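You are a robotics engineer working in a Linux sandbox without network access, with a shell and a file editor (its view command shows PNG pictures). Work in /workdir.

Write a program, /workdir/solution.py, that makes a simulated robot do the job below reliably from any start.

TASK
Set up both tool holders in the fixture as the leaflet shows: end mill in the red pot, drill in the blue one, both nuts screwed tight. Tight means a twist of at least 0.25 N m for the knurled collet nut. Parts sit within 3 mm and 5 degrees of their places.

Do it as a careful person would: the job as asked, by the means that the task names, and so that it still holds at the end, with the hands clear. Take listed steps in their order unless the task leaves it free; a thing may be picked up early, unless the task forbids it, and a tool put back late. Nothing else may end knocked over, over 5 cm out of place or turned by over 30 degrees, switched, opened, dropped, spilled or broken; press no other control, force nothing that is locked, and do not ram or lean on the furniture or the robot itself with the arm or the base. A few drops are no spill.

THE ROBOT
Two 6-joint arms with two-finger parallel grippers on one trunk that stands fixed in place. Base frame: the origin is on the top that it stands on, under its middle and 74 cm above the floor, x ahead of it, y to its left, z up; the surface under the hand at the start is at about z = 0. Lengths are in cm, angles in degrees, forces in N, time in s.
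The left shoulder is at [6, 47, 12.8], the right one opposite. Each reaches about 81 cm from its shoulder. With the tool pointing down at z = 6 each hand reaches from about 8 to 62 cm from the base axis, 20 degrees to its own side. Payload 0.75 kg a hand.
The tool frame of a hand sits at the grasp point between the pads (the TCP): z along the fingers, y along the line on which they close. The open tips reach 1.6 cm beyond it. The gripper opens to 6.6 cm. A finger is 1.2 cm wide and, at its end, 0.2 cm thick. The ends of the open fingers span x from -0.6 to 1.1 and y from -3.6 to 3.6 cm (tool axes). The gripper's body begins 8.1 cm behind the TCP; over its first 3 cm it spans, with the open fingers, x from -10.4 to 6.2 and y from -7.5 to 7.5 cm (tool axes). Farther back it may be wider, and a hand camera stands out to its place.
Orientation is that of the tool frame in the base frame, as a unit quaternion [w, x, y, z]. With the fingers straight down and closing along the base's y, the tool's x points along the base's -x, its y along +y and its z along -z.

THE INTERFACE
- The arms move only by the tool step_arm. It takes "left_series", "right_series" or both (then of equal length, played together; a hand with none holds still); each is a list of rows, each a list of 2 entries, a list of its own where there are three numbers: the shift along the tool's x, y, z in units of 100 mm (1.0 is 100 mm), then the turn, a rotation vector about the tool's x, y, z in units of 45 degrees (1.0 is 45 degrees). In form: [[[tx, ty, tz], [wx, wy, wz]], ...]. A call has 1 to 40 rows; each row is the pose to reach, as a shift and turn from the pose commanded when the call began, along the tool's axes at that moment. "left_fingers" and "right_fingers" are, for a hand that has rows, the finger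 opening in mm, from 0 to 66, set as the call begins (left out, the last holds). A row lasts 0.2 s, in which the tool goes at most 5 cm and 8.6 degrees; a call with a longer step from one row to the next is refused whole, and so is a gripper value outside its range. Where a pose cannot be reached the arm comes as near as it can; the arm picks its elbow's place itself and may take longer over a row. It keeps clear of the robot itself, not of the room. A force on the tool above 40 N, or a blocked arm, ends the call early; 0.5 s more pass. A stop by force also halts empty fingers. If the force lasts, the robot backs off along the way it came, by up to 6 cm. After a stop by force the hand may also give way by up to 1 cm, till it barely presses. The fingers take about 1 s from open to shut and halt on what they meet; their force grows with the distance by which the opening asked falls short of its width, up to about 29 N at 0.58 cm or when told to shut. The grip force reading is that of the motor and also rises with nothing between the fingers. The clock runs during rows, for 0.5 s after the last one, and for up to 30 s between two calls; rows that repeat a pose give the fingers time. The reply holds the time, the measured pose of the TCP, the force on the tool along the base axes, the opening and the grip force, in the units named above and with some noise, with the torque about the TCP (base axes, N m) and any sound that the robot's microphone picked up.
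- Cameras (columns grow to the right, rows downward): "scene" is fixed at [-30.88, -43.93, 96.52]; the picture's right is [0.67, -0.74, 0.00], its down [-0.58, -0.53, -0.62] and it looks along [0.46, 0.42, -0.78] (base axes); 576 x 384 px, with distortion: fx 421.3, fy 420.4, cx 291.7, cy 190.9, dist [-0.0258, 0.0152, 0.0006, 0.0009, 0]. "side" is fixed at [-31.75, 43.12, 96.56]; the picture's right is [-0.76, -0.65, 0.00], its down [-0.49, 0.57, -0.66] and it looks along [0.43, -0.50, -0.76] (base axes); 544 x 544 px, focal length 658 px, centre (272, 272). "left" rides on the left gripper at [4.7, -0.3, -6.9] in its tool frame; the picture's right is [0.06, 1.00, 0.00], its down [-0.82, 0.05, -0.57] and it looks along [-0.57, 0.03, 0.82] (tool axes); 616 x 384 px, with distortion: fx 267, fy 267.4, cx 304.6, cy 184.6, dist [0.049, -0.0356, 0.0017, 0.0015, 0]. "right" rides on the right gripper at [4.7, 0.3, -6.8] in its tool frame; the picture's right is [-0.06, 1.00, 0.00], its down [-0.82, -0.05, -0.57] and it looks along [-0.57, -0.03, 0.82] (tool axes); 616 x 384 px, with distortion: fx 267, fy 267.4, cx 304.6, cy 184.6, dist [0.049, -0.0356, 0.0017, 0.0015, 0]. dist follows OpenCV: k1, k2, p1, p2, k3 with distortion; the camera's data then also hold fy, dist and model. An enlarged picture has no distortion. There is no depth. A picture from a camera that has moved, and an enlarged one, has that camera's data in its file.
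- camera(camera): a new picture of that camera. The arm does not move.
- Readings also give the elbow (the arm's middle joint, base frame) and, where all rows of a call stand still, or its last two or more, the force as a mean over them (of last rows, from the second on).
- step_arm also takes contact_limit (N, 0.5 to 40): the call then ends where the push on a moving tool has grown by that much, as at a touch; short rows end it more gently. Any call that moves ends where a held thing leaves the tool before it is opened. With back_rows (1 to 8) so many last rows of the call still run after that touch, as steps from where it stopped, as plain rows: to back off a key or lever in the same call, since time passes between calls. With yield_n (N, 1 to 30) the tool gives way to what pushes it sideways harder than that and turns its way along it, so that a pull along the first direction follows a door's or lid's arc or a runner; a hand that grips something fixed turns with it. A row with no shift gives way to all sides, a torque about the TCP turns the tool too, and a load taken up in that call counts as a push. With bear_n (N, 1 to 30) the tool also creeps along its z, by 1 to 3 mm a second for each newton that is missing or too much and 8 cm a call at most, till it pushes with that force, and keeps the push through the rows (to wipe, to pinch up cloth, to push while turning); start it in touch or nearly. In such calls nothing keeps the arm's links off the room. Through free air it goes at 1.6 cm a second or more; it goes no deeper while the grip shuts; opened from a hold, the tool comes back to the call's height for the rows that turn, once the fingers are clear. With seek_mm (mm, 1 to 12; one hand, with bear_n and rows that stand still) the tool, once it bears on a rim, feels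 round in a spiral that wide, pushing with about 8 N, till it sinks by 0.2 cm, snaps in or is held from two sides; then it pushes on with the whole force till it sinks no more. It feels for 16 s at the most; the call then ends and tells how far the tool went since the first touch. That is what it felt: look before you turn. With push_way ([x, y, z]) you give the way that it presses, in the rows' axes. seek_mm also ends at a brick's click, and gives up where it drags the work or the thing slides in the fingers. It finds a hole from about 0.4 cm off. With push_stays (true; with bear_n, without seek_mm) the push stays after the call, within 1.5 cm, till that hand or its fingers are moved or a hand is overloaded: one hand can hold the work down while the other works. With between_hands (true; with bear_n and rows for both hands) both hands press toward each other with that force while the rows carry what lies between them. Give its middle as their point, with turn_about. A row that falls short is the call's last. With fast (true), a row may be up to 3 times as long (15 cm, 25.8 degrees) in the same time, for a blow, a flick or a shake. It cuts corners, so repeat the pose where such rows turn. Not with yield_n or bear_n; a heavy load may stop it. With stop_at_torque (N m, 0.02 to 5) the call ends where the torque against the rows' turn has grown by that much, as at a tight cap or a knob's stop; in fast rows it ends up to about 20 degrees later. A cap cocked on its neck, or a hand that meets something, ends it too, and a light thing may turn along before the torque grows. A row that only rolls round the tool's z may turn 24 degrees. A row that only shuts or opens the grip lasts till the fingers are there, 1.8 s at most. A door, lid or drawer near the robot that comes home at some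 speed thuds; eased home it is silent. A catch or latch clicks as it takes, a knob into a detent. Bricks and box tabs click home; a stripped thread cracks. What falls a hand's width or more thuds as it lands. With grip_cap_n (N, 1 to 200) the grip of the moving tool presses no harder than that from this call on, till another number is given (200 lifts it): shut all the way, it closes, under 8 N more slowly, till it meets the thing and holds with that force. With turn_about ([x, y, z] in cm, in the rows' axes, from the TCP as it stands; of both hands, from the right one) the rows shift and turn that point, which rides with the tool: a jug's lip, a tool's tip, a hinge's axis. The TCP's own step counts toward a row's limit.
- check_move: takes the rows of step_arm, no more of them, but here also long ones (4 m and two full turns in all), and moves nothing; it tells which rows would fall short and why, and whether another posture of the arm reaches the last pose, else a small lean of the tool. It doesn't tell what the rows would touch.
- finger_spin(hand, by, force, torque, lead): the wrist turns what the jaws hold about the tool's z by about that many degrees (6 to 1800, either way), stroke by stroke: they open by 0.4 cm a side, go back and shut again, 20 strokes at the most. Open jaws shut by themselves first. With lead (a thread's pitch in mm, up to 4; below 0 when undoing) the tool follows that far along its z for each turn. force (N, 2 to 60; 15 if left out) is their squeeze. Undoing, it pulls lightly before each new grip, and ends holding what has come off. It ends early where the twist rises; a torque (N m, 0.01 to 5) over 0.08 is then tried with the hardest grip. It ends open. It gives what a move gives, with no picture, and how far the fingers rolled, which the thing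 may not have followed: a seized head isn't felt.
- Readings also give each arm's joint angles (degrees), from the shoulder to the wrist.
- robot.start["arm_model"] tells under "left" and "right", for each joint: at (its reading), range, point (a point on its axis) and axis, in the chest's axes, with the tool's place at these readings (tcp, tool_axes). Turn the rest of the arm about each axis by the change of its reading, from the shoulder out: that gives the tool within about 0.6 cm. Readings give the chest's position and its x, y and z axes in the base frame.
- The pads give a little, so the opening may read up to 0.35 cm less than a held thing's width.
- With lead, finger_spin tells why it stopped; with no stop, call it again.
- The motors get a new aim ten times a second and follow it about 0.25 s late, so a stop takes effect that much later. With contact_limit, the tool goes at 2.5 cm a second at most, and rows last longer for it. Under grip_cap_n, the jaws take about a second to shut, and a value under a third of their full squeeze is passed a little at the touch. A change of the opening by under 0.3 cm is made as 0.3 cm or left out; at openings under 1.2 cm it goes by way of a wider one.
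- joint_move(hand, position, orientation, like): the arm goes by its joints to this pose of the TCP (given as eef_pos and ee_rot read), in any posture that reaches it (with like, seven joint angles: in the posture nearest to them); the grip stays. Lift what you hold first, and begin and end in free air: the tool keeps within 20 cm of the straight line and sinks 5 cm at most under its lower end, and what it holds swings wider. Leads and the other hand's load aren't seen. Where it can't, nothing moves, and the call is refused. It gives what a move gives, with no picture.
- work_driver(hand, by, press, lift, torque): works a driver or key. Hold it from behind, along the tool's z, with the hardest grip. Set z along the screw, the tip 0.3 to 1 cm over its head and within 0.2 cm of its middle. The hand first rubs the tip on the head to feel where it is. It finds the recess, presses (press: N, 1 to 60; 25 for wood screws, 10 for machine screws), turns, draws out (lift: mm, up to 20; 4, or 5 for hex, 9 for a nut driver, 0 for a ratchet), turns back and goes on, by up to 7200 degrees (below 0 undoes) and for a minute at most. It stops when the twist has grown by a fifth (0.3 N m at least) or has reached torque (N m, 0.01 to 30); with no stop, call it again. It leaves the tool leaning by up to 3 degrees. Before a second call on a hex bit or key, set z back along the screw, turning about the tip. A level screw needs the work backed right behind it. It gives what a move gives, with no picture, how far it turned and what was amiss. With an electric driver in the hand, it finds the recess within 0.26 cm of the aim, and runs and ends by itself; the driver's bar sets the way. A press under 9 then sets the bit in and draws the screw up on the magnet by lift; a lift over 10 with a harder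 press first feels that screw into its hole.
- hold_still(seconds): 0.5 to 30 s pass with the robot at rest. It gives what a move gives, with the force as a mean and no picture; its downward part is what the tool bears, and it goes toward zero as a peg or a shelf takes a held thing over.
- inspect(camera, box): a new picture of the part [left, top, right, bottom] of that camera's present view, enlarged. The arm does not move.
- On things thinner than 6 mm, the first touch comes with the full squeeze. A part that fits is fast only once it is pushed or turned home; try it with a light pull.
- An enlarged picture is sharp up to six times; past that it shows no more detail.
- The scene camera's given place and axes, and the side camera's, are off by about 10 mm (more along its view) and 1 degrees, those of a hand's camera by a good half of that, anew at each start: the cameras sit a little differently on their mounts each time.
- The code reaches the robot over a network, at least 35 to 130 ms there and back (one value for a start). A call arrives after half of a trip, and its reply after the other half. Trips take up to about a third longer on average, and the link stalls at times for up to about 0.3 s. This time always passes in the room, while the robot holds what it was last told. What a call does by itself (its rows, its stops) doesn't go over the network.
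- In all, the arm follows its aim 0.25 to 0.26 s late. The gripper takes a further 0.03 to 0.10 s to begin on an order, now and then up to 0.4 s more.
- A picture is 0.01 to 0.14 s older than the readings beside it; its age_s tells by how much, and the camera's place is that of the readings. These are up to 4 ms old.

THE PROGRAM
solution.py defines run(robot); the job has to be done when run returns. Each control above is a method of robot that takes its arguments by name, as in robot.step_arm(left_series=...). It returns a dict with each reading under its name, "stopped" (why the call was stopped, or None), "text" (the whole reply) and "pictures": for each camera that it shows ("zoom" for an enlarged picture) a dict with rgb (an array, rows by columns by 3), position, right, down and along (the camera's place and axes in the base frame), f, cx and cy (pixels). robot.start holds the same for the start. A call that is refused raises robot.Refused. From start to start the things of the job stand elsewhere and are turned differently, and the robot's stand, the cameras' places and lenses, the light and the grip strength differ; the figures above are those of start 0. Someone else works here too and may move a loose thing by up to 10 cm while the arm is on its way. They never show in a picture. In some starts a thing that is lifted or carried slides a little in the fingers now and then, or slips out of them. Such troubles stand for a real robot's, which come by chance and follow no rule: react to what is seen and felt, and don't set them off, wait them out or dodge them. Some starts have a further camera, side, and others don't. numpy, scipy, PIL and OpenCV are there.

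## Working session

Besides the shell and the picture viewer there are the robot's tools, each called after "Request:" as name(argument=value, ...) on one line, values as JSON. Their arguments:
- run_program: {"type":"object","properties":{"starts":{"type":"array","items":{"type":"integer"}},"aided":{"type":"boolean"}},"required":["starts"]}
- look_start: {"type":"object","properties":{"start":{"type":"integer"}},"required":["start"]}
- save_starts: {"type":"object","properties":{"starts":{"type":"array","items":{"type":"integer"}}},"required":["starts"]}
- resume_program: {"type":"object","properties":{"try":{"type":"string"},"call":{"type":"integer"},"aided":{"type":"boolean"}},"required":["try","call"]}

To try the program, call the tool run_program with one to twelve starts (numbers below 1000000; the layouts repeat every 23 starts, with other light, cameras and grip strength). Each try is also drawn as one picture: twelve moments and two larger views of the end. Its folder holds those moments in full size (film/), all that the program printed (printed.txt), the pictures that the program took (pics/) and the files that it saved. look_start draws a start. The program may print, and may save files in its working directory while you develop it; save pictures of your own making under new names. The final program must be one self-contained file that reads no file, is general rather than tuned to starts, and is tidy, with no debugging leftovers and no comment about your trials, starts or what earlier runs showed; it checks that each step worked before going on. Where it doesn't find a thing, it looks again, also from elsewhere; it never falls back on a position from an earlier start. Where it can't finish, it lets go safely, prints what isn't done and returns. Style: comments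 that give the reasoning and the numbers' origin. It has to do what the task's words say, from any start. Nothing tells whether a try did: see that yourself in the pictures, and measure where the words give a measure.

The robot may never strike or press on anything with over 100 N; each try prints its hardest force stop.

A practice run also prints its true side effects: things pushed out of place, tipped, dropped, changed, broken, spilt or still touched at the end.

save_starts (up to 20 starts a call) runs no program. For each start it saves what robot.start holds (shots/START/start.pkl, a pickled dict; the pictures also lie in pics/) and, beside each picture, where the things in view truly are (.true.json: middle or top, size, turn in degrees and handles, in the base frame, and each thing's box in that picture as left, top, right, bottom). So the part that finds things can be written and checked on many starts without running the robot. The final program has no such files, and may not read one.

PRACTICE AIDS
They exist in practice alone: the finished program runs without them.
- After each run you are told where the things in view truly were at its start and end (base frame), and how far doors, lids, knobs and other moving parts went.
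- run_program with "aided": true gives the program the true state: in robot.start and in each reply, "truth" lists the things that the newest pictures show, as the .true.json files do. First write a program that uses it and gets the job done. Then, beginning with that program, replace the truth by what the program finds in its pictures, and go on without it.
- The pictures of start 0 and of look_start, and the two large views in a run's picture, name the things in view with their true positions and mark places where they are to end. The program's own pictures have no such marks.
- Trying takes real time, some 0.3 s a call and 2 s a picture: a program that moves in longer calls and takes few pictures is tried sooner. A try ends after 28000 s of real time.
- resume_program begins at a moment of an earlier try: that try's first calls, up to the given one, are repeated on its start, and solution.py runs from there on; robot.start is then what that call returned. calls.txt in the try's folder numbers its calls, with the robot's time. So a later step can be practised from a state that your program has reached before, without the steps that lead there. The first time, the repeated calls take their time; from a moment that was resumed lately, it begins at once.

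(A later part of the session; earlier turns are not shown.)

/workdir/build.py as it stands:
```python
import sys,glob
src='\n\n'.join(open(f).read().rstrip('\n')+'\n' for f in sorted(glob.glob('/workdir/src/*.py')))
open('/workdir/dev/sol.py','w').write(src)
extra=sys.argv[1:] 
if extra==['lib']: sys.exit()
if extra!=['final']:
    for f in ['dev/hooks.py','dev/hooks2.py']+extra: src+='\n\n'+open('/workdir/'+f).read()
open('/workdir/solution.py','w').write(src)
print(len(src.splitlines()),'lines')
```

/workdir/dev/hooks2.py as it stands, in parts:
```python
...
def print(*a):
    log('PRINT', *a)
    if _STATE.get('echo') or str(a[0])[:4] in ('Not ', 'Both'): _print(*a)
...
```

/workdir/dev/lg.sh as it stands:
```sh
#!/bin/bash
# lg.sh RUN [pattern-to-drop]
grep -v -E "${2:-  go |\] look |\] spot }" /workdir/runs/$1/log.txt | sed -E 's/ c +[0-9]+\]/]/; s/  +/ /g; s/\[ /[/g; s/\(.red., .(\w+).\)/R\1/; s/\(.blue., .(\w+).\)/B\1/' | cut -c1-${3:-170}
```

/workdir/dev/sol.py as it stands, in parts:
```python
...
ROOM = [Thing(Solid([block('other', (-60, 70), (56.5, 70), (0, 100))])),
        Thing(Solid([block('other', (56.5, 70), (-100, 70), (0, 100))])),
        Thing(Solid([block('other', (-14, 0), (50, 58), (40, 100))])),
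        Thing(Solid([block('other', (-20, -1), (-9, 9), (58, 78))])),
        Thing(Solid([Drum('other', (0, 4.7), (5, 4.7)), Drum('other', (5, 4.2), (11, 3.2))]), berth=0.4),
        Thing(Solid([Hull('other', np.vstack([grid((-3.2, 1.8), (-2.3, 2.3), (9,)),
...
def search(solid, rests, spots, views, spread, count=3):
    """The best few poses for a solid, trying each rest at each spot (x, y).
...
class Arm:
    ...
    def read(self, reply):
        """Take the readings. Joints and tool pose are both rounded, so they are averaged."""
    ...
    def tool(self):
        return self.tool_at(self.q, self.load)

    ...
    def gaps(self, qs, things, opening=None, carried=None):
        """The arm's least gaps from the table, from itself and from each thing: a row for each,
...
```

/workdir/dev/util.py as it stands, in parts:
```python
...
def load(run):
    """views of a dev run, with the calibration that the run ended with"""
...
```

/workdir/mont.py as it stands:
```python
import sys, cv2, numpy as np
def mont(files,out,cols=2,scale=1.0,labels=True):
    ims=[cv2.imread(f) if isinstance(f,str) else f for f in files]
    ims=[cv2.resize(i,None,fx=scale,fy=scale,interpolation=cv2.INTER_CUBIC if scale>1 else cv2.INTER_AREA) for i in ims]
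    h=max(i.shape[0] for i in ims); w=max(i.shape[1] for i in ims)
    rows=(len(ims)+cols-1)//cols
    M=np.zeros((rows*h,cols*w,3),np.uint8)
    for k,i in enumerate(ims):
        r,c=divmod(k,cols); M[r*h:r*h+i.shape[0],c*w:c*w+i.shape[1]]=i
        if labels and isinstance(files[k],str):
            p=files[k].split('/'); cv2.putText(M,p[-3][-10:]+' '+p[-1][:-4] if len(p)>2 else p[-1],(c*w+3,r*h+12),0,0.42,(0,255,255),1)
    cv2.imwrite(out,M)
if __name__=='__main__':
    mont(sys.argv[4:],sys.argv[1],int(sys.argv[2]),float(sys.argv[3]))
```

```bash
cd /workdir && for r in 35 37 38; do echo "=== $r"; bash dev/lg.sh 030_start$r "  go |nudge|\] look |\] spot " 150 | grep -E "CHAOS|PRINT|\] find|put_down|choose|Trace|Error" | head -70; done
```

```text
=== 35
[18 40.4] find leaflet [41.21 -16.13 13.3 ] [40.39 -16.13 -0. ] tilt 0.2
[18 40.4] find stand [14.59 18.45 4.41] [14.58 18.46 -0. ] tilt 0.2
[18 40.4] find Rholder [18.73 8.5 2.05] [12.61 10.56 2.13] tilt 90.7
[18 40.4] find Bholder [8.94 12.82 3.34] [14.76 10.03 3.26] tilt 89.3
[18 40.4] find board [15.66 -27.41 1.17] [15.65 -27.41 -0.01] tilt 0.2
[21 69.5] find Rcollet [10.72 -22.06 2.5 ] [10.72 -22.06 0.8 ] tilt 0.0
[21 69.5] find Bcollet [8.5 -28.77 2.5 ] [8.5 -28.77 0.8 ] tilt 0.0
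[21 69.5] find Rcutter [23.18 -26.19 4.95] [23.18 -26.19 0.8 ] tilt 0.0
[23 87.2] find Bcutter [20.94 -32.83 4.9 ] [20.94 -32.83 0.8 ] tilt 0.0
[23 87.2] find Rnut [17.04 -24.19 3.28] [17.04 -24.19 2.08] tilt 0.0
[23 87.2] find Bnut [14.85 -30.84 3.28] [14.85 -30.84 2.08] tilt 0.0
[23 87.2] choose Bholder True None
[23 87.2] choose Bholder True left (8.2, 4.6, 0.6) open 6.6 foot [-7.36 0. 3.8 ] slant -70.0 side 0.0
[32 126.9] CHAOS drop Bholder tcp [13.99 -8.15 19.63]
[34 129.3] PRINT the left arm was stopped (chaos)
[37 132.6] PRINT the holder for the blue pot slipped out of the fingers
[71 188.7] choose Rholder True None
[71 188.7] choose Rholder False left (10.3, 3.2, 0.8) open 5.2 foot [10.03 0. 4.32] slant 70.0 side 0.0
[74 205.6] PRINT the holder for the red pot is no longer where it was
[76 211.7] find Rholder [4.13 6.91 2.29] [9.99 4.21 2.61] tilt 92.8
[76 211.7] choose Rholder True left (8.2, 4.6, 0.6) open 5.2 foot [-7.36 0. 3.8 ] slant -70.0 side 0.0
[79 224.1] PRINT the left arm was stopped (out of reach)
[85 241.8] find Rholder [4.11 6.9 2.13] [9.93 4.1 2.22] tilt 90.8
[85 241.8] choose Rholder True left (8.2, 4.6, 0.6) open 5.2 foot [-5.93 0. 6.27] slant -50.0 side 0.0
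[88 252.2] PRINT the left arm was stopped (out of reach)
[94 267.8] find Rholder [4.07 6.92 2.17] [9.9 4.17 2.31] tilt 91.3
[94 267.8] choose Rholder True left (8.2, 4.6, 0.6) open 5.2 foot [-5.93 0. 6.27] slant -50.0 side 0.0
[97 277.9] PRINT the left arm was stopped (out of reach)
[103 289.8] find Rholder [4.09 6.92 2.16] [9.91 4.14 2.25] tilt 90.8
[103 289.8] choose Rholder True left (8.2, 4.6, 0.6) open 5.2 foot [7.45 0. 5.1 ] slant 60.0 side 0.0
[106 303.2] PRINT the left arm was stopped (out of reach)
[112 313.1] find Rholder [4.14 6.93 2.09] [9.97 4.18 2.33] tilt 92.1
[112 313.1] choose Rholder True None
[112 313.1] choose Rholder False left (10.3, 3.2, 0.8) open 5.2 foot [8.24 0. 7.42] slant 50.0 side 0.0
[122 338.9] CHAOS drop Rholder tcp [-7.14 22.05 9.33]
[124 341.3] PRINT the left arm was stopped (chaos)
[127 344.5] PRINT the holder for the red pot slipped out of the fingers
[133 354.9] find Rholder [-6.65 35.18 1.94] [-1.39 31.45 1.99] tilt 90.4
[133 354.9] choose Rholder True left (8.2, 4.6, 0.6) open 5.2 foot [-7.36 0. 3.8 ] slant -70.0 side 0.0
[136 371.1] PRINT the left arm was stopped (out of reach)
[138 373.9] choose Bcollet True right (2.75, 2.53, 0.5) open 4.5 foot [0.35 0. 3.85] slant 0.0 side 0.0
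[151 399.7] CHAOS drop Bcollet tcp [13.35 -8.3 18.95]
[153 402.1] PRINT the right arm was stopped (chaos)
[156 405.2] PRINT the collet for the blue pot slipped out of the fingers
[162 413.7] choose Bcutter True right (3.5, 0.8, 0.8) open 2.8 foot [0.35 0. 4.3 ] slant 0.0 side 0.0
[188 455.0] choose Bnut True right (1.4, 4.12, 0.9) open 6.1 foot [0.35 0. 2.1 ] slant 0.0 side 0.0
[198 475.7] CHAOS drop Bnut tcp [13.23 -8.34 18.13]
[200 478.0] PRINT the right arm was stopped (chaos)
[232 520.7] choose Rholder True left (8.2, 4.6, 0.6) open 5.8 foot [-7.36 0. 3.8 ] slant -70.0 side 0.0
[236 533.9] PRINT the left arm was stopped (out of reach)
[242 542.5] find Rholder [-6.68 35.17 2.13] [-1.39 31.48 2.07] tilt 89.5
[242 542.5] choose Rholder True left (8.2, 4.6, 1.0) open 5.2 foot [-7.36 0. 3.4 ] slant -70.0 side 0.0
[245 550.4] PRINT the left arm was stopped (out of reach)
[251 560.7] find Rholder [-6.69 35.17 2.12] [-1.4 31.48 2.07] tilt 89.5
[251 560.7] choose Rholder True left (8.2, 4.6, 0.6) open 5.8 foot [-7.36 0. 3.8 ] slant -70.0 side 0.0
[254 570.0] PRINT the left arm was stopped (out of reach)
[260 580.8] find Rholder [-6.66 35.17 2.16] [-1.37 31.48 2.09] tilt 89.4
[260 580.8] choose Rholder True left (8.2, 4.6, 0.6) open 6.6 foot [8.06 0. 3.8 ] slant 70.0 side 0.0
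[263 592.3] PRINT the left arm was stopped (out of reach)
[269 602.0] find Rholder [-6.64 35.17 2.08] [-1.35 31.47 2.02] tilt 89.5
[269 602.0] choose Rholder True left (8.2, 4.6, 0.6) open 6.6 foot [-7.36 0. 3.8 ] slant -70.0 side 0.0
[273 617.6] PRINT the left arm was stopped (out of reach)
[279 630.1] find Rholder [-6.7 35.2 2.18] [-1.38 31.56 2.04] tilt 88.7
[279 630.1] choose Rholder True left (8.2, 4.6, 0.6) open 6.6 foot [8.06 0. 3.8 ] slant 70.0 side 0.0
[282 642.5] PRINT the left arm was stopped (out of reach)
[288 652.4] find Rholder [-6.6 35.14 2.11] [-1.32 31.43 2.06] tilt 89.6
[288 652.4] choose Rholder True left (8.2, 4.6, 0.6) open 5.8 foot [8.06 0. 3.8 ] slant 70.0 side 0.0
[291 659.4] PRINT the left arm was stopped (out of reach)
[296 674.1] PRINT Not done: holder for the red pot, collet for the red pot, end mill, nut for the red pot
=== 37
[21 55.6] find leaflet [45.94 -17.64 13.29] [45.06 -17.65 -0. ] tilt 0.1
[21 55.6] find stand [19.75 16.03 4.39] [19.73 16.04 -0.02] tilt 0.3
[21 55.6] find Rholder [18.69 10.46 2.22] [25.13 9.99 2.22] tilt 90.0
[21 55.6] find Bholder [10.56 17.07 6.36] [10.57 17.09 -0.09] tilt 0.2
[21 55.6] find board [15.67 -28.16 1.22] [15.67 -28.16 0.05] tilt 0.1
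[25 89.8] find Rcollet [9.03 -25.59 2.5 ] [9.03 -25.59 0.8 ] tilt 0.0
[27 101.3] find Bcollet [9.96 -32.48 2.5 ] [9.96 -32.48 0.8 ] tilt 0.0
[27 101.3] find Rcutter [21.88 -23.69 4.95] [21.88 -23.69 0.8 ] tilt 0.0
[29 116.7] find Bcutter [22.98 -30.59 4.9 ] [22.98 -30.59 0.8 ] tilt 0.0
[29 116.7] find Rnut [15.55 -24.57 3.28] [15.55 -24.57 2.08] tilt 0.0
[29 116.7] find Bnut [16.6 -31.52 3.28] [16.6 -31.52 2.08] tilt 0.0
[29 116.7] choose Bholder True left (8.2, 4.6, 1.0) open 6.6 foot [5.62 0. 6.88] slant 40.0 side 0.0
[29 116.7] choose Bholder True left (8.2, 4.6, 1.0) open 6.6 foot [5.62 0. 6.88] slant 40.0 side 0.0
[35 145.5] PRINT the left arm was stopped (stopped in row 8 (left hand): the held thing left the tool; the commanded pose is now the measured one)
[38 148.8] PRINT the holder for the blue pot slipped out of the fingers
[44 162.0] find Bholder [6.86 18.12 2.25] [13.2 16.93 2.2 ] tilt 89.6
[44 162.0] choose Bholder True left (8.2, 4.6, 1.0) open 6.6 foot [6.63 0. 5.87] slant 50.0 side 0.0
[52 190.9] CHAOS drop Bholder tcp [11.36 -1.38 20.46]
[54 193.6] PRINT the left arm was stopped (chaos)
[57 197.7] PRINT the holder for the blue pot slipped out of the fingers
[108 417.9] PRINT the holder for the blue pot is not to be seen
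[108 417.9] choose Rholder True None
[108 417.9] choose Rholder False left (8.2, 4.6, 0.6) open 5.2 foot [8.06 0. -1.8 ] slant 110.0 side 0.0
[122 454.9] put_down Rholder [41.22 29.92 2.3 ] tilt 90.0
[126 461.7] find Rholder [39.81 23.81 2.3 ] [41.13 30.12 2.35] tilt 90.5
[126 461.7] choose Rholder True left (8.2, 4.6, 1.0) open 6.6 foot [-7.36 0. 3.4 ] slant -70.0 side 0.0
[137 490.0] CHAOS drop Rholder tcp [13.43 0.48 19.04]
[139 492.6] PRINT the left arm was stopped (chaos)
[142 496.5] PRINT the holder for the red pot slipped out of the fingers
[177 556.9] choose Rcollet True right (2.75, 2.53, 0.5) open 4.5 foot [0.35 0. 3.85] slant 0.0 side 0.0
[182 569.0] PRINT the right arm was stopped (stopped in row 6 (right hand): the held thing left the tool; the commanded pose is now the measured one)
[185 572.4] PRINT the collet for the red pot slipped out of the fingers
[193 586.2] find Rcollet [9.1 -25.55 2.5 ] [9.1 -25.55 0.8 ] tilt 0.0
[193 586.2] choose Rcollet True right (2.75, 2.53, 0.5) open 4.5 foot [0.35 0. 3.85] slant 0.0 side 0.0
[200 603.6] PRINT the right arm was stopped (stopped in row 8 (right hand): the held thing left the tool; the commanded pose is now the measured one)
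[203 607.1] PRINT the collet for the red pot slipped out of the fingers
[209 616.2] find Rcollet [8.43 -26.12 3.17] [8.76 -24.5 2.82] tilt 77.9
[209 616.2] choose Rcollet True right (2.75, 2.53, 0.5) open 4.5 foot [-2.23 0. 2.04] slant -70.0 side 0.0
[219 636.6] CHAOS drop Rcollet tcp [13.82 0.17 18.96]
[221 638.9] PRINT the right arm was stopped (chaos)
[224 642.6] PRINT the collet for the red pot slipped out of the fingers
[230 652.5] choose Rcutter True right (3.5, 1.2, 0.8) open 3.2 foot [0.35 0. 4.3 ] slant 0.0 side 0.0
[237 667.1] CHAOS drop Rcutter tcp [21.23 -13.96 24.29]
[239 669.3] PRINT the right arm was stopped (chaos)
[242 673.5] PRINT the end mill slipped out of the fingers
[248 682.8] find Rcutter [20.81 -9.4 0.47] [21.46 -13.48 0.2 ] tilt 86.2
[248 682.8] choose Rcutter True None
[248 682.8] choose Rcutter False right (3.5, 1.2, 0.1) open 2.4 foot [-3.1 0. 0.89] slant -100.0 side 0.0
[260 711.9] put_down Rcutter [26.7 -12.2 0.6] tilt 90.0
[264 719.4] find Rcutter [27.2 -7.94 0.54] [26.87 -12.08 0.51] tilt 89.5
[264 719.4] choose Rcutter True right (3.5, 1.2, 0.1) open 3.2 foot [3.64 0. 2.7 ] slant 70.0 side 0.0
[272 740.5] PRINT the fixture is not to be seen where it was
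[282 755.1] PRINT the end mill did not go in
[300 775.0] PRINT the end mill did not go in
[310 787.1] PRINT the end mill did not go in
[319 797.9] PRINT the end mill did not go in
[329 810.0] PRINT the end mill did not go in
[341 824.4] PRINT the end mill did not go in
[350 835.5] PRINT the end mill did not go in
[368 855.9] PRINT the end mill did not go in
[380 870.0] PRINT the end mill did not go in
[389 889.7] put_down Rcutter [26.9 -11.77 0.6 ] tilt 90.0
[393 896.6] find Rcutter [27.51 -7.26 0.42] [27.09 -11.37 0.06] tilt 85.0
[393 896.6] choose Rcutter True None
[393 896.6] choose Rcutter False right (3.5, 1.2, 0.1) open 3.2 foot [3.8 0. 2.11] slant 80.0 side 0.0
[405 921.8] put_down Rcutter [26.98 -12.46 0.6 ] tilt 90.0
[409 929.3] find Rcutter [28.22 -8.36 0.47] [27.25 -12.38 0.06] tilt 84.3
[409 929.3] choose Rcutter True right (3.5, 1.2, 0.1) open 1.8 foot [3.64 0. 2.7 ] slant 70.0 side 0.0
[416 947.5] CHAOS drop Rcutter tcp [14.2 0.3 23.07]
[418 949.5] PRINT the right arm was stopped (chaos)
=== 38
[18 42.1] find leaflet [41.17 2.7 13.34] [40.32 2.66 0.04] tilt 0.0
[18 42.1] find stand [16.3 15.65 4.41] [16.31 15.64 -0. ] tilt 0.2
[22 58.7] find Rholder [11.65 20.21 6.4 ] [11.7 21.03 0. ] tilt 7.4
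[24 71.1] find Bholder [25.99 32.76 2.18] [31.65 29.67 2.12] tilt 89.5
[24 71.1] find board [15.63 -28.31 1.18] [15.63 -28.31 0. ] tilt 0.1
[24 71.1] find Rcollet [9.76 -24.1 2.5 ] [9.76 -24.1 0.8 ] tilt 0.0
[29 103.3] find Bcollet [8.99 -31.05 2.5 ] [8.99 -31.05 0.8 ] tilt 0.0
[29 103.3] find Rcutter [22.74 -25.6 4.95] [22.74 -25.6 0.8 ] tilt 0.0
[29 103.3] find Bcutter [22.07 -32.49 4.9 ] [22.07 -32.49 0.8 ] tilt 0.0
[29 103.3] find Rnut [16.4 -24.87 3.28] [16.4 -24.87 2.08] tilt 0.0
[29 103.3] find Bnut [15.61 -31.81 3.28] [15.61 -31.81 2.08] tilt 0.0
[29 103.3] choose Bholder True None
[29 103.3] choose Bholder True left (8.2, 4.6, 1.0) open 6.6 foot [5.62 0. 6.88] slant 40.0 side 0.0
[37 145.1] CHAOS drop Bholder tcp [13.16 -8.28 34.03]
[39 148.0] PRINT the left arm was stopped (chaos)
[42 151.6] PRINT the holder for the blue pot slipped out of the fingers
[70 204.2] choose Rholder True None
[70 204.2] choose Rholder False left (8.2, 4.6, 1.0) open 6.6 foot [8.06 0. -2.2 ] slant 110.0 side 0.0
[79 234.0] CHAOS drop Rholder tcp [22.42 35.81 9.05]
[81 236.6] PRINT the left arm was stopped (chaos)
[84 240.0] PRINT the holder for the red pot slipped out of the fingers
[90 249.7] find Rholder [18.26 45.57 2.39] [18.5 52.02 2.41] tilt 90.2
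[90 249.7] choose Rholder True None
[90 249.7] choose Rholder False left (10.3, 3.2, 0.8) open 3.8 foot [10.65 0. 0.8 ] slant 90.0 side 0.0
[103 284.0] put_down Rholder [26.68 34.09 2.26] tilt 90.0
[107 291.0] find Rholder [32.58 35.23 2.3 ] [26.27 33.91 2.22] tilt 89.3
[107 291.0] choose Rholder True left (8.2, 4.6, 1.0) open 6.6 foot [-7.36 0. 3.4 ] slant -70.0 side 0.0
[109 301.7] PRINT the holder for the red pot is no longer where it was
[113 313.3] find Rholder [27.56 42.08 2.14] [21.12 41.63 2.11] tilt 89.8
[113 313.3] choose Rholder True left (8.2, 4.6, 1.0) open 6.6 foot [8.06 0. 3.4 ] slant 70.0 side 0.0
[161 417.7] choose Bcollet True right (2.75, 2.53, 0.5) open 4.5 foot [-0.13 0. 3.81] slant -10.0 side 0.0
[183 454.1] choose Rcollet True right (2.75, 2.53, 0.5) open 4.5 foot [0.35 0. 3.85] slant 0.0 side 0.0
[204 488.3] choose Bcutter True right (3.5, 0.8, 0.8) open 2.8 foot [0.35 0. 4.3 ] slant 0.0 side 0.0
[212 504.1] CHAOS drop Bcutter tcp [19.89 -17.77 22.12]
[214 506.4] PRINT the right arm was stopped (chaos)
[217 509.7] PRINT the drill slipped out of the fingers
[233 541.3] find Bcutter [14.1 -15.73 0.39] [18.08 -14.71 0.32] tilt 89.0
[233 541.3] choose Bcutter True None
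[233 541.3] choose Bcutter False None
[233 541.3] choose Rnut False right (1.4, 4.12, 0.9) open 6.1 foot [0.11 0. 2.08] slant -10.0 side 0.0
[243 574.4] CHAOS drop Rnut tcp [34.32 -28.59 6.81]
[245 577.1] PRINT the right arm was stopped (chaos)
[253 589.9] put_down Rnut [33.37 -33.8 0.01] tilt 0.2
[257 599.2] find Bcutter [14.15 -15.7 0.37] [18.13 -14.72 0.43] tilt 91.0
[257 599.2] choose Bcutter True None
[257 599.2] choose Bcutter False None
[257 599.2] PRINT the fingers cannot get at the drill
[257 599.2] find Bcutter [14.15 -15.7 0.37] [18.13 -14.72 0.44] tilt 91.0
[257 599.2] choose Bcutter True None
[257 599.2] choose Bcutter False None
[257 599.2] PRINT the fingers cannot get at the drill
[257 599.2] find Bcutter [14.15 -15.7 0.37] [18.13 -14.71 0.41] tilt 90.6
[257 599.2] choose Bcutter True None
[257 599.2] choose Bcutter False None
[257 599.2] PRINT the fingers cannot get at the drill
[257 599.2] find Bcutter [14.15 -15.71 0.37] [18.13 -14.72 0.43] tilt 90.8
[257 599.2] choose Bcutter True None
[257 599.2] choose Bcutter False None
[257 599.2] PRINT the fingers cannot get at the drill
[257 599.2] find Bcutter [14.15 -15.7 0.37] [18.13 -14.71 0.43] tilt 90.8
[257 599.2] choose Bcutter True None
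[257 599.2] choose Bcutter False None
[257 599.2] PRINT the fingers cannot get at the drill
[257 599.2] find Bcutter [14.15 -15.7 0.36] [18.13 -14.71 0.42] tilt 90.8
[257 599.2] choose Bcutter True None
[257 599.2] choose Bcutter False None
[257 599.2] PRINT the fingers cannot get at the drill
[257 599.2] choose Rcutter True right (3.5, 1.2, 0.8) open 3.2 foot [0.35 0. 4.3 ] slant 0.0 side 0.0
[282 669.0] choose Rnut True right (1.4, 4.12, 0.9) open 6.1 foot [0.35 0. 2.1 ] slant 0.0 side 0.0
[294 695.2] CHAOS drop Rnut tcp [12.73 0.64 18.88]
```

```bash
cd /workdir && grep -E "!!" runs/030_start35/log.txt | cut -c1-420 | head -20; grep -B4 -A1 -E "^\[ ?(79|136) " runs/030_start35/log.txt | cut -c1-220 | head -40
```

```text
[ 33  127.9 c   53] !! step_arm None ['heard: thud']
[ 79  224.1 c   65] !! step_arm None ["left hand out of reach, approached as far as the arm can: row 6 (row 6: the arm would meet the robot's body; short by 0.3 cm and 0.0 degrees)"]
[ 88  252.2 c   71] !! step_arm None ["left hand out of reach, approached as far as the arm can: row 6 (row 6: the arm would meet the robot's body; short by 0.5 cm and 0.0 degrees)"]
[ 97  277.9 c   77] !! step_arm None ["left hand out of reach, approached as far as the arm can: row 6 (row 6: the arm would meet the robot's body; short by 0.5 cm and 0.0 degrees)"]
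[106  303.2 c   84] !! step_arm None ["left hand out of reach, approached as far as the arm can: row 6 (row 6: the arm would meet the robot's body; short by 0.8 cm and 0.0 degrees)"]
[136  371.1 c   99] !! step_arm None ["left hand out of reach, approached as far as the arm can: row 5 (row 5: the arm would meet the robot's body; short by 0.8 cm and 0.0 degrees)"]
[236  533.9 c  120] !! step_arm None ["left hand out of reach, approached as far as the arm can: row 3 (row 3: the arm would meet the robot's body; short by 0.8 cm and 0.0 degrees)"]
[245  550.4 c  125] !! step_arm None ["left hand out of reach, approached as far as the arm can: row 4 (row 4: the arm would meet the robot's body; short by 1.2 cm and 0.0 degrees)"]
[254  570.0 c  130] !! step_arm None ["left hand out of reach, approached as far as the arm can: row 4 (row 4: the arm would meet the robot's body; short by 1.2 cm and 0.0 degrees)"]
[263  592.3 c  136] !! step_arm None ["left hand out of reach, approached as far as the arm can: row 4 (row 4: the arm would meet the robot's body; short by 1.2 cm and 0.0 degrees)"]
[273  617.6 c  142] !! step_arm None ["left hand out of reach, approached as far as the arm can: row 4 (row 4: the arm would meet the robot's body; short by 1.3 cm and 0.0 degrees)"]
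[282  642.5 c  147] !! step_arm None ["left hand out of reach, approached as far as the arm can: row 4 (row 4: the arm would meet the robot's body; short by 0.6 cm and 0.0 degrees)"]
[291  659.4 c  152] !! step_arm None ["left hand out of reach, approached as far as the arm can: row 4 (row 4: the arm would meet the robot's body; short by 0.6 cm and 0.0 degrees)"]
[ 76  211.7 c   64] choose ('red', 'holder') True left (8.2, 4.6, 0.6) open 5.2 foot [-7.36  0.    3.8 ] slant -70.0 side 0.0
[ 77  221.9 c   65]   go l v 20.0 tcp [ 1.26 11.58  9.21] err [-0.06  0.03  0.12] dq [-0.03 -0.31  0.14 -0.09 -0.18  0.34] F [-4. -8.  0.] M 0.15
[ 78  221.9 c   65] look 22 left tcp [ 1.41 11.5   9.09] q [-109.   -7.  132.   36.   33. -116.] anch True (0.76, 196, 0.2)
[ 78  221.9 c   65] confirm True [9.98 4.13 2.32] tilt 91.4 (0.75, 285, 0.12) TRUE d [-0.35  0.12  0.05] tilt 92
[ 79  224.1 c   65] !! step_arm None ["left hand out of reach, approached as far as the arm can: row 6 (row 6: the arm would meet the robot's body; short by 0.3 cm and 0.0 degrees)"]
[ 79  224.1 c   65]   go l v 7 tcp [2.36 9.05 4.54] err [-0.32  0.94  1.29] dq [-1.05 -3.16  0.76 -3.65  2.51  3.19] F [2. 8. 1.] M 0.16
[ 79  224.1 c   65] PRINT the left arm was stopped (out of reach)
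[ 80  224.9 c   65] fingers [5.2] -> 5.21 0.1 z 4.53
--
[133  354.9 c   96] choose ('red', 'holder') True left (8.2, 4.6, 0.6) open 5.2 foot [-7.36  0.    3.8 ] slant -70.0 side 0.0
[134  369.1 c   99]   go l v 20.0 tcp [-11.43  35.8    9.15] err [-0.07 -0.02 -0.07] dq [-0.08  0.24 -0.09  0.05 -0.09 -0.02] F [-1. -1.  4.] M -0.02
[135  369.1 c   99] look 39 left tcp [-11.35  35.83   9.18] q [-157.   -5.  127.    9.   81. -123.] anch True (0.74, 126, 0.13)
[135  369.1 c   99] confirm True [-1.35 31.42  1.98] tilt 89.9 (0.77, 285, 0.09) TRUE d [-0.39  0.05  0.12] tilt 90
[136  371.1 c   99] !! step_arm None ["left hand out of reach, approached as far as the arm can: row 5 (row 5: the arm would meet the robot's body; short by 0.8 cm and 0.0 degrees)"]
[136  371.1 c   99]   go l v 7 tcp [-9.78 35.77  6.3 ] err [-1.46 -0.14  3.12] dq [-0.97 -2.69 -4.97 -0.98  7.4   0.52] F [-2.  0.  5.] M 0.06
[136  371.1 c   99] PRINT the left arm was stopped (out of reach)
[137  371.9 c   99] fingers [5.2] -> 5.21 0.1 z 6.28
```

```bash
cd /workdir && grep -h "out of reach" runs/02[4-9]*/log.txt runs/030*/log.txt | grep '!!' | sed -E 's/^\[[^]]*\]//' | sed -E 's/[0-9.]+/N/g' | cut -c1-330 | sort | uniq -c | sort -rn | head; grep -c "out of reach" runs/02[4-9]*/log.txt runs/030*/log.txt | grep -v ":0"
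```

```text
     25  !! step_arm None ["left hand out of reach, approached as far as the arm can: row N (row N: the arm would meet the robot's body; short by N cm and N degrees)"]
      6  !! step_arm None ["right hand out of reach, approached as far as the arm can: row N (row N: the arm would meet the robot's body; short by N cm and N degrees)"]
      1  !! step_arm None ['right hand out of reach, approached as far as the arm can: row N (row N: joint N at its end (N is at the shoulder); short by N cm and N degrees)']
runs/024_start13/log.txt:1
runs/026_start7/log.txt:10
runs/029_start12/log.txt:2
runs/029_start13/log.txt:2
runs/030_start19/log.txt:17
runs/030_start35/log.txt:24
runs/030_start37/log.txt:4
```

```bash
cd /workdir && python3 build.py lib && cd dev && cat > t70.py <<'E'
from util import *
import re
for run in ['024_start13','026_start7','029_start12','029_start13','030_start19','030_start35','030_start37']:
    b,R=load(run)
    for i,(name,kw,r) in enumerate(R['calls']):
        if "robot's body" in r['text']:
            side='left' if 'left hand out of' in r['text'] else 'right'
            a=getattr(b,side); a.read(r); t=a.terms.copy()
            g1=a.gaps(a.q[None],ROOM[3:])[:,0]
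            a.terms=t*0; g0=a.gaps(a.q[None],ROOM[3:])[:,0]; tool=a.tool; a.terms=t
            k=[1,3,4,5,6] if side=='left' else [1,3,4,7,8]
            m=re.search(r'short by ([\d.]+)',r['text']).group(1)
            print(run[1:],i,side[0],tool[:3,3].round(1),'z',tool[:3,2].round(1),'x',tool[:3,0].round(1),'op %.1f'%a.opening,'own,mfoot,mast,plate,foot',g0[k].round(1),m)
E
python3 t70.py
```

```text
26_start7 118 r [ 11.6 -33.    6.2] z [-0.1  0.1 -1. ] x [-0.9  0.3  0.1] op 4.6 own,mfoot,mast,plate,foot [ 1.8 20.8 22.1  3.6 -0.5] 0.6
26_start7 127 r [ 11.4 -32.7   6.1] z [-0.1  0.  -1. ] x [-0.9  0.3  0.1] op 4.6 own,mfoot,mast,plate,foot [ 2.  20.3 21.7  3.4 -0.5] 0.6
26_start7 138 r [ 11.4 -32.6   5.3] z [-0.1  0.  -1. ] x [-0.9 -0.5  0.1] op 4.6 own,mfoot,mast,plate,foot [ 0.7 20.7 22.8  2.8 -0.4] 0.8
26_start7 147 r [ 11.5 -33.1   6.4] z [-0.1  0.  -1. ] x [-0.9  0.3  0.1] op 4.6 own,mfoot,mast,plate,foot [ 1.8 20.8 22.1  3.8 -0.6] 1.0
26_start7 154 r [ 12.7 -32.5   6.5] z [-0.3  0.2 -0.9] x [ 0.8 -0.5 -0.4] op 4.6 own,mfoot,mast,plate,foot [ 2.6 21.4 22.1  3.6 -0.6] 0.6
29_start12 84 l [1.4 9.7 4.3] z [ 0.3 -0.4 -0.8] x [-0.9  0.2 -0.5] op 6.6 own,mfoot,mast,plate,foot [18.   0.8  2.  14.9  9. ] 0.5
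29_start13 82 r [ 5.3 -7.8  3.7] z [ 0.1  0.3 -0.9] x [-0.9 -0.3 -0.2] op 5.8 own,mfoot,mast,plate,foot [19.8  0.3  0.7 17.6  9. ] 0.4
30_start19 46 l [0.2 9.  2.8] z [ 0.6 -0.3 -0.8] x [ 0.7 -0.3  0.6] op 5.2 own,mfoot,mast,plate,foot [21.   0.3  0.3 14.7  8.4] 0.5
30_start19 48 l [0.3 9.  2.8] z [ 0.6 -0.3 -0.8] x [ 0.7 -0.3  0.6] op 5.2 own,mfoot,mast,plate,foot [21.   0.3  0.3 14.6  8.4] 0.7
30_start19 50 l [0.3 9.1 2.7] z [ 0.6 -0.3 -0.8] x [ 0.7 -0.3  0.6] op 5.2 own,mfoot,mast,plate,foot [21.   0.4  0.3 14.6  8.4] 0.6
30_start19 52 l [0.3 9.1 2.7] z [ 0.6 -0.3 -0.8] x [ 0.7 -0.3  0.6] op 5.2 own,mfoot,mast,plate,foot [21.   0.4  0.4 14.6  8.4] 0.6
30_start19 54 l [0.3 9.1 2.7] z [ 0.6 -0.3 -0.8] x [ 0.7 -0.3  0.6] op 5.2 own,mfoot,mast,plate,foot [21.   0.4  0.4 14.6  8.4] 0.7
30_start19 56 l [0.3 9.1 2.6] z [ 0.6 -0.3 -0.8] x [ 0.7 -0.3  0.6] op 5.2 own,mfoot,mast,plate,foot [21.   0.4  0.4 14.6  8.4] 0.7
30_start19 58 l [0.3 9.1 2.6] z [ 0.6 -0.3 -0.8] x [ 0.7 -0.3  0.6] op 5.2 own,mfoot,mast,plate,foot [20.9  0.4  0.4 14.5  8.4] 0.6
30_start19 60 l [0.3 9.1 2.6] z [ 0.6 -0.3 -0.8] x [ 0.7 -0.3  0.6] op 5.2 own,mfoot,mast,plate,foot [20.9  0.4  0.4 14.5  8.4] 0.7
30_start19 62 l [0.4 9.1 2.6] z [ 0.6 -0.3 -0.8] x [ 0.7 -0.3  0.6] op 5.2 own,mfoot,mast,plate,foot [20.9  0.4  0.4 14.5  8.4] 0.6
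30_start19 63 l [0.4 9.2 2.4] z [ 0.6 -0.3 -0.8] x [ 0.7 -0.3  0.6] op 4.4 own,mfoot,mast,plate,foot [20.9  0.7  0.4 14.5  8.4] 1.1
30_start35 78 l [1.5 8.9 4.7] z [ 0.1 -0.5 -0.9] x [-0.9  0.3 -0.3] op 5.2 own,mfoot,mast,plate,foot [17.3  0.8  2.4 15.   9.1] 0.3
30_start35 87 l [0.8 9.2 4.4] z [ 0.5 -0.5 -0.7] x [-0.8  0.1 -0.6] op 5.2 own,mfoot,mast,plate,foot [17.1  0.9  2.9 14.7  8.9] 0.5
30_start35 96 l [0.7 9.1 4.5] z [ 0.5 -0.5 -0.7] x [-0.8  0.1 -0.6] op 5.2 own,mfoot,mast,plate,foot [17.1  0.9  2.9 14.7  8.9] 0.5
30_start35 105 l [0.3 9.2 4.5] z [ 0.3 -0.5 -0.8] x [ 0.9 -0.2  0.5] op 5.2 own,mfoot,mast,plate,foot [18.1  0.8  2.9 13.7  9. ] 0.8
30_start35 135 l [-10.7  35.8   6.3] z [ 0.4  0.  -0.9] x [-0.7  0.6 -0.3] op 5.2 own,mfoot,mast,plate,foot [ 8.9 20.3 19.9  2.1  3.7] 0.8
30_start35 235 l [-11.4  36.3   8.4] z [ 0.4 -0.  -0.9] x [-0.7  0.6 -0.3] op 5.8 own,mfoot,mast,plate,foot [ 8.6 22.2 21.1  2.   4.2] 0.8
30_start35 244 l [-11.   36.    7.5] z [ 0.4 -0.  -0.9] x [-0.8  0.6 -0.3] op 5.2 own,mfoot,mast,plate,foot [ 8.5 21.5 20.7  2.1  4. ] 1.2
30_start35 253 l [-11.1  36.    7.8] z [ 0.4 -0.  -0.9] x [-0.7  0.6 -0.3] op 5.8 own,mfoot,mast,plate,foot [ 8.7 21.4 20.6  2.1  3.9] 1.2
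30_start35 262 l [-11.9  36.2   7.5] z [ 0.4  0.  -0.9] x [ 0.7 -0.6  0.3] op 6.6 own,mfoot,mast,plate,foot [10.6 24.3 22.5  2.2  4.2] 1.2
30_start35 272 l [-11.3  35.9   7.7] z [ 0.4  0.  -0.9] x [-0.7  0.6 -0.3] op 6.6 own,mfoot,mast,plate,foot [ 9.3 21.  20.1  2.   4. ] 1.3
30_start35 281 l [-11.8  36.    7.2] z [ 0.4  0.1 -0.9] x [ 0.7 -0.6  0.3] op 6.6 own,mfoot,mast,plate,foot [10.5 23.7 22.1  2.2  4.1] 0.6
30_start35 290 l [-11.8  36.1   6.9] z [ 0.4  0.  -0.9] x [ 0.7 -0.6  0.3] op 5.8 own,mfoot,mast,plate,foot [10.5 24.1 22.5  2.1  4.3] 0.6
30_start37 496 l [4.  5.8 4.4] z [ 0.1 -0.8 -0.6] x [ 1.   0.2 -0.1] op 2.4 own,mfoot,mast,plate,foot [14.7  0.6  2.2 12.9  9. ] 1.6
30_start37 505 l [3.5 5.5 4.2] z [ 0.3 -0.8 -0.6] x [ 0.9  0.4 -0.1] op 3.2 own,mfoot,mast,plate,foot [16.2  0.3  1.6 13.2  8.9] 0.3
```

```bash
cd /workdir && grep -l -i "dropped" runs/*/printed.txt runs/*/calls.txt 2>/dev/null; grep -h -i "dropped" runs/*/printed.txt | head; tail -5 runs/030_start19/printed.txt; cat dev/hooks2.py | head -120
```

```text
Both tool holders are set up.
def _P(T): return f'{T[:3,3]} tilt {angle_between(T[:3,2],Z)/DEG:.1f}'
def _trace(cls, name, show):
    f = getattr(cls, name)
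    def g(s, *a, **k):
        r = f(s, *a, **k)
        try: log(name, show(s, r, *a, **k))
        except Exception as e: log(name, 'show failed', repr(e))
        return r
    setattr(cls, name, g)
def _grip(g): return f'foot {g[:3,3]} slant {np.arctan2(-g[0,2],-g[2,2])/DEG:.1f} side {np.arcsin(g[1,2])/DEG:.1f}'
_trace(Hands, 'choose', lambda s, g, n, d: f'{n} {d} ' + ('None' if g is None else f'{g.arm.side} {tuple(g.hold)[:3]} open {g.opening:.1f} {_grip(g.grip)}'))
_trace(Hands, 'confirm', lambda s, r, v, n: f"{r} {_P(s.things[n].T)} {_STATE['fit']} {_truth_near(s, n)}")
_trace(Hands, 'measure', lambda s, r, a, n, *x: f"{_grip(s.held[n])} | {_P(s.things[n].T)} alike {len(s.alike)}{'*' if s.alike[-1] is r else ''} w {a.opening} {_truth_near(s, n)}")
_trace(Hands, 'lower', lambda s, r, a, by, *x: f"{by:.2f} short {r:.2f} tcp {a.tool[:3,3]} F {a.reply[a.side+'_ft_force']}")
_trace(Arm, 'settle', lambda a, r, p, t, *x: f"{r:.2f} miss {t-place(a.tool,p)} n {_STATE.pop('nudges',0)}")
_trace(Arm, 'nudge', lambda a, r, by: (_STATE.update(nudges=_STATE.get('nudges',0)+1), f'  go by {by/DEG} way {a.way} tcp {a.tool[:3,3]}')[1])
_trace(Bench, 'shift_fixture', lambda s, r, T: f"{T[:2,3]} {heading(T[:3,0])/DEG:.1f} TRUE {truth_of('fixture')}")
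_trace(Bench, 'find', lambda s, r, n: f"{n} {s.things[n].middle} {_P(s.things[n].T)}")
_trace(Hands, 'put_down', lambda s, r, a, n: f"{n} {_P(s.things[n].T)}")
_trace(Job, 'turning_plan', lambda s, r, n, h, e, sw: f"room {r[0]:.1f} sweep {sw/DEG:.0f}")
_trace(Arm, 'fingers', lambda a, r, *x: f"{np.round(x,1)} -> {a.opening} {a.squeeze} z {a.tool[2,3]:.2f}")
def _word(n): return {'holder': 'holder', 'collet': n[0] + ' collet', 'cutter': {'red': 'mill', 'blue': 'drill'}[n[0]], 'nut': 'nut'}[n[1]]
def _truth_near(s, n):
    c = truth_of(_word(n))
    if not c: return ''
    t = min(c, key=lambda t: np.linalg.norm(t[0] - s.things[n].middle))
    return f"TRUE d {t[0] - s.things[n].middle} tilt {t[1]}"
def _truth_in(s, n):
    tr = _STATE['views'][-1]['truth']
    if not tr: return ''
    fx = [t for t in tr if 'fixture' in t['name']]; c = [t for t in tr if _word(n) in t['name']]
    if not c or not fx: return 'not in truth'
    p = s.over_pot(n, 0)[:3, 3]
    t = min(c, key=lambda t: np.linalg.norm(np.array(t['centre'][:2]) - p[:2]))
    return f"TRUE foot {t['centre'][2] - KINDS[n].solid.middle[2]:.1f} off {np.linalg.norm(np.array(t['centre'][:2]) - p[:2]):.1f} tilt {t['tilt']} yaw {wrap(t['yaw'] - fx[0]['yaw'], 180):.0f} fix {fx[0]['centre'][:2]} {fx[0]['yaw']}"
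_agree = agreement
def agreement(*a):
    _STATE['agree'] = _agree(*a); return _STATE['agree']
def _insp(s, r, n):
    T = inverse(s.over_pot(n, 0)) @ s.things[n].T
    return f"{n} {r} {_P(T)} yaw {wrap(heading(T[:3,0]),np.pi)/DEG:.0f} {_STATE['fit']} ag {_STATE.pop('agree', 9):.2f} {_truth_in(s, n)}"
_trace(Job, 'inspect', _insp)
def _rolled(a, r, an, *x, **k):
    t = ''
    if _STATE.get('roll_truth') and an > 0:
        reply = a.reply; a.robot.camera(camera='scene'); p = a.tool[:3, 3]
        t = [(x['centre'], x['tilt'], x['yaw']) for x in _STATE['last_truth'] or () if 'fixture' in x['name'] or 'nut' in x['name'] and np.linalg.norm(x['centre'] - p) < 4]
    return f"{an/DEG:.0f} twist {r:.2f} lag {(a.aim[5]-a.q[5])/DEG:.1f} tcp {a.tool[:3,3]} roll {a.q[5]/DEG:.1f} w {a.opening} {a.squeeze} F {np.array(a.reply[a.side+'_ft_force']).round()} {t}"
_trace(Arm, 'roll', _rolled)
def print(*a):
    log('PRINT', *a)
    if _STATE.get('echo') or str(a[0])[:4] in ('Not ', 'Both'): _print(*a)
_follow = Arm.follow
def _arm_follow(s, path, speed=20.0, free=True, **k):
    r = _follow(s, path, speed, free, **k); e = s.tool[:3, 3] - s.tool_at(np.asarray(path)[-1], s.load)[:3, 3]
    log('  go', s.side[0], 'v', speed, 'tcp', s.tool[:3, 3], 'err', e, 'dq', (s.q - np.asarray(path)[-1]) / DEG, 'F', np.array(s.reply[s.side + '_ft_force']).round(), 'M', s.reply[s.side + '_moment'][2])
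    return r
Arm.follow = _arm_follow
def _after(cls, name):
    f = getattr(cls, name)
    def g(s, *a, **k):
        r = f(s, *a, **k); _STATE['views'][-1]['after'] = _snap(s); _STATE['views'][-1]['held'] = dict(s.held); return r
    setattr(cls, name, g)
for _n in ('confirm', 'measure', 'inspect'): _after(Job, _n)
def checkpoint(b, label):
    arms = {a.side: {k: v for k, v in a.__dict__.items() if k not in ('robot', 'first_view')} for a in (b.left, b.right)}
    for d in arms.values(): d['reply'] = {k: v for k, v in d['reply'].items() if k != 'pictures'}
    _pk.dump(dict(arms=arms, things=_snap(b), held=b.held, n=_STATE['n'], active=b.active.side, first={r['side']: r for r in _STATE['views'][:2]},
                  grasp=b.grasp and b.grasp._replace(arm=b.grasp.arm.side)._asdict() | dict(hold=tuple(b.grasp.hold))), open(f'cp_{label}.pkl', 'wb'))
    log('CHECKPOINT', label, 'call', _STATE['n'])
def restore(robot, run, label):
    C = _pk.load(open(f'/workdir/runs/{run}/cp_{label}.pkl', 'rb'))
    pics = {k: dict(r['meta'], rgb=cv2.imdecode(r['png'], 1)) for k, r in C['first'].items()}
    robot.start = dict(robot.start, pictures=pics); b = Job(robot); _STATE['n'] = C['n']
    for a in (b.left, b.right): a.__dict__.update(C['arms'][a.side]); a.first_view.__dict__.pop('cover', None)
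    b.things = {k: Thing(FIXTURE if k == 'fixture' else KINDS[k].solid, T) for k, T in C['things'].items()}
    b.held, b.active = C['held'], getattr(b, C['active'])
    if C['grasp']: g = C['grasp']; b.grasp = Grasp(getattr(b, g['arm']), Hold(*g['hold']), g['grip'], g['opening'])
    return b
def truth_of(word):
    return [(np.array(t['centre']), t['tilt'], t['yaw']) for t in _STATE['views'][-1]['truth'] or () if word in t['name']]
_install = Job.install
def _job_install(s, n):
    checkpoint(s, n[0] + '_' + n[1]); _install(s, n)
Job.install = _job_install
```

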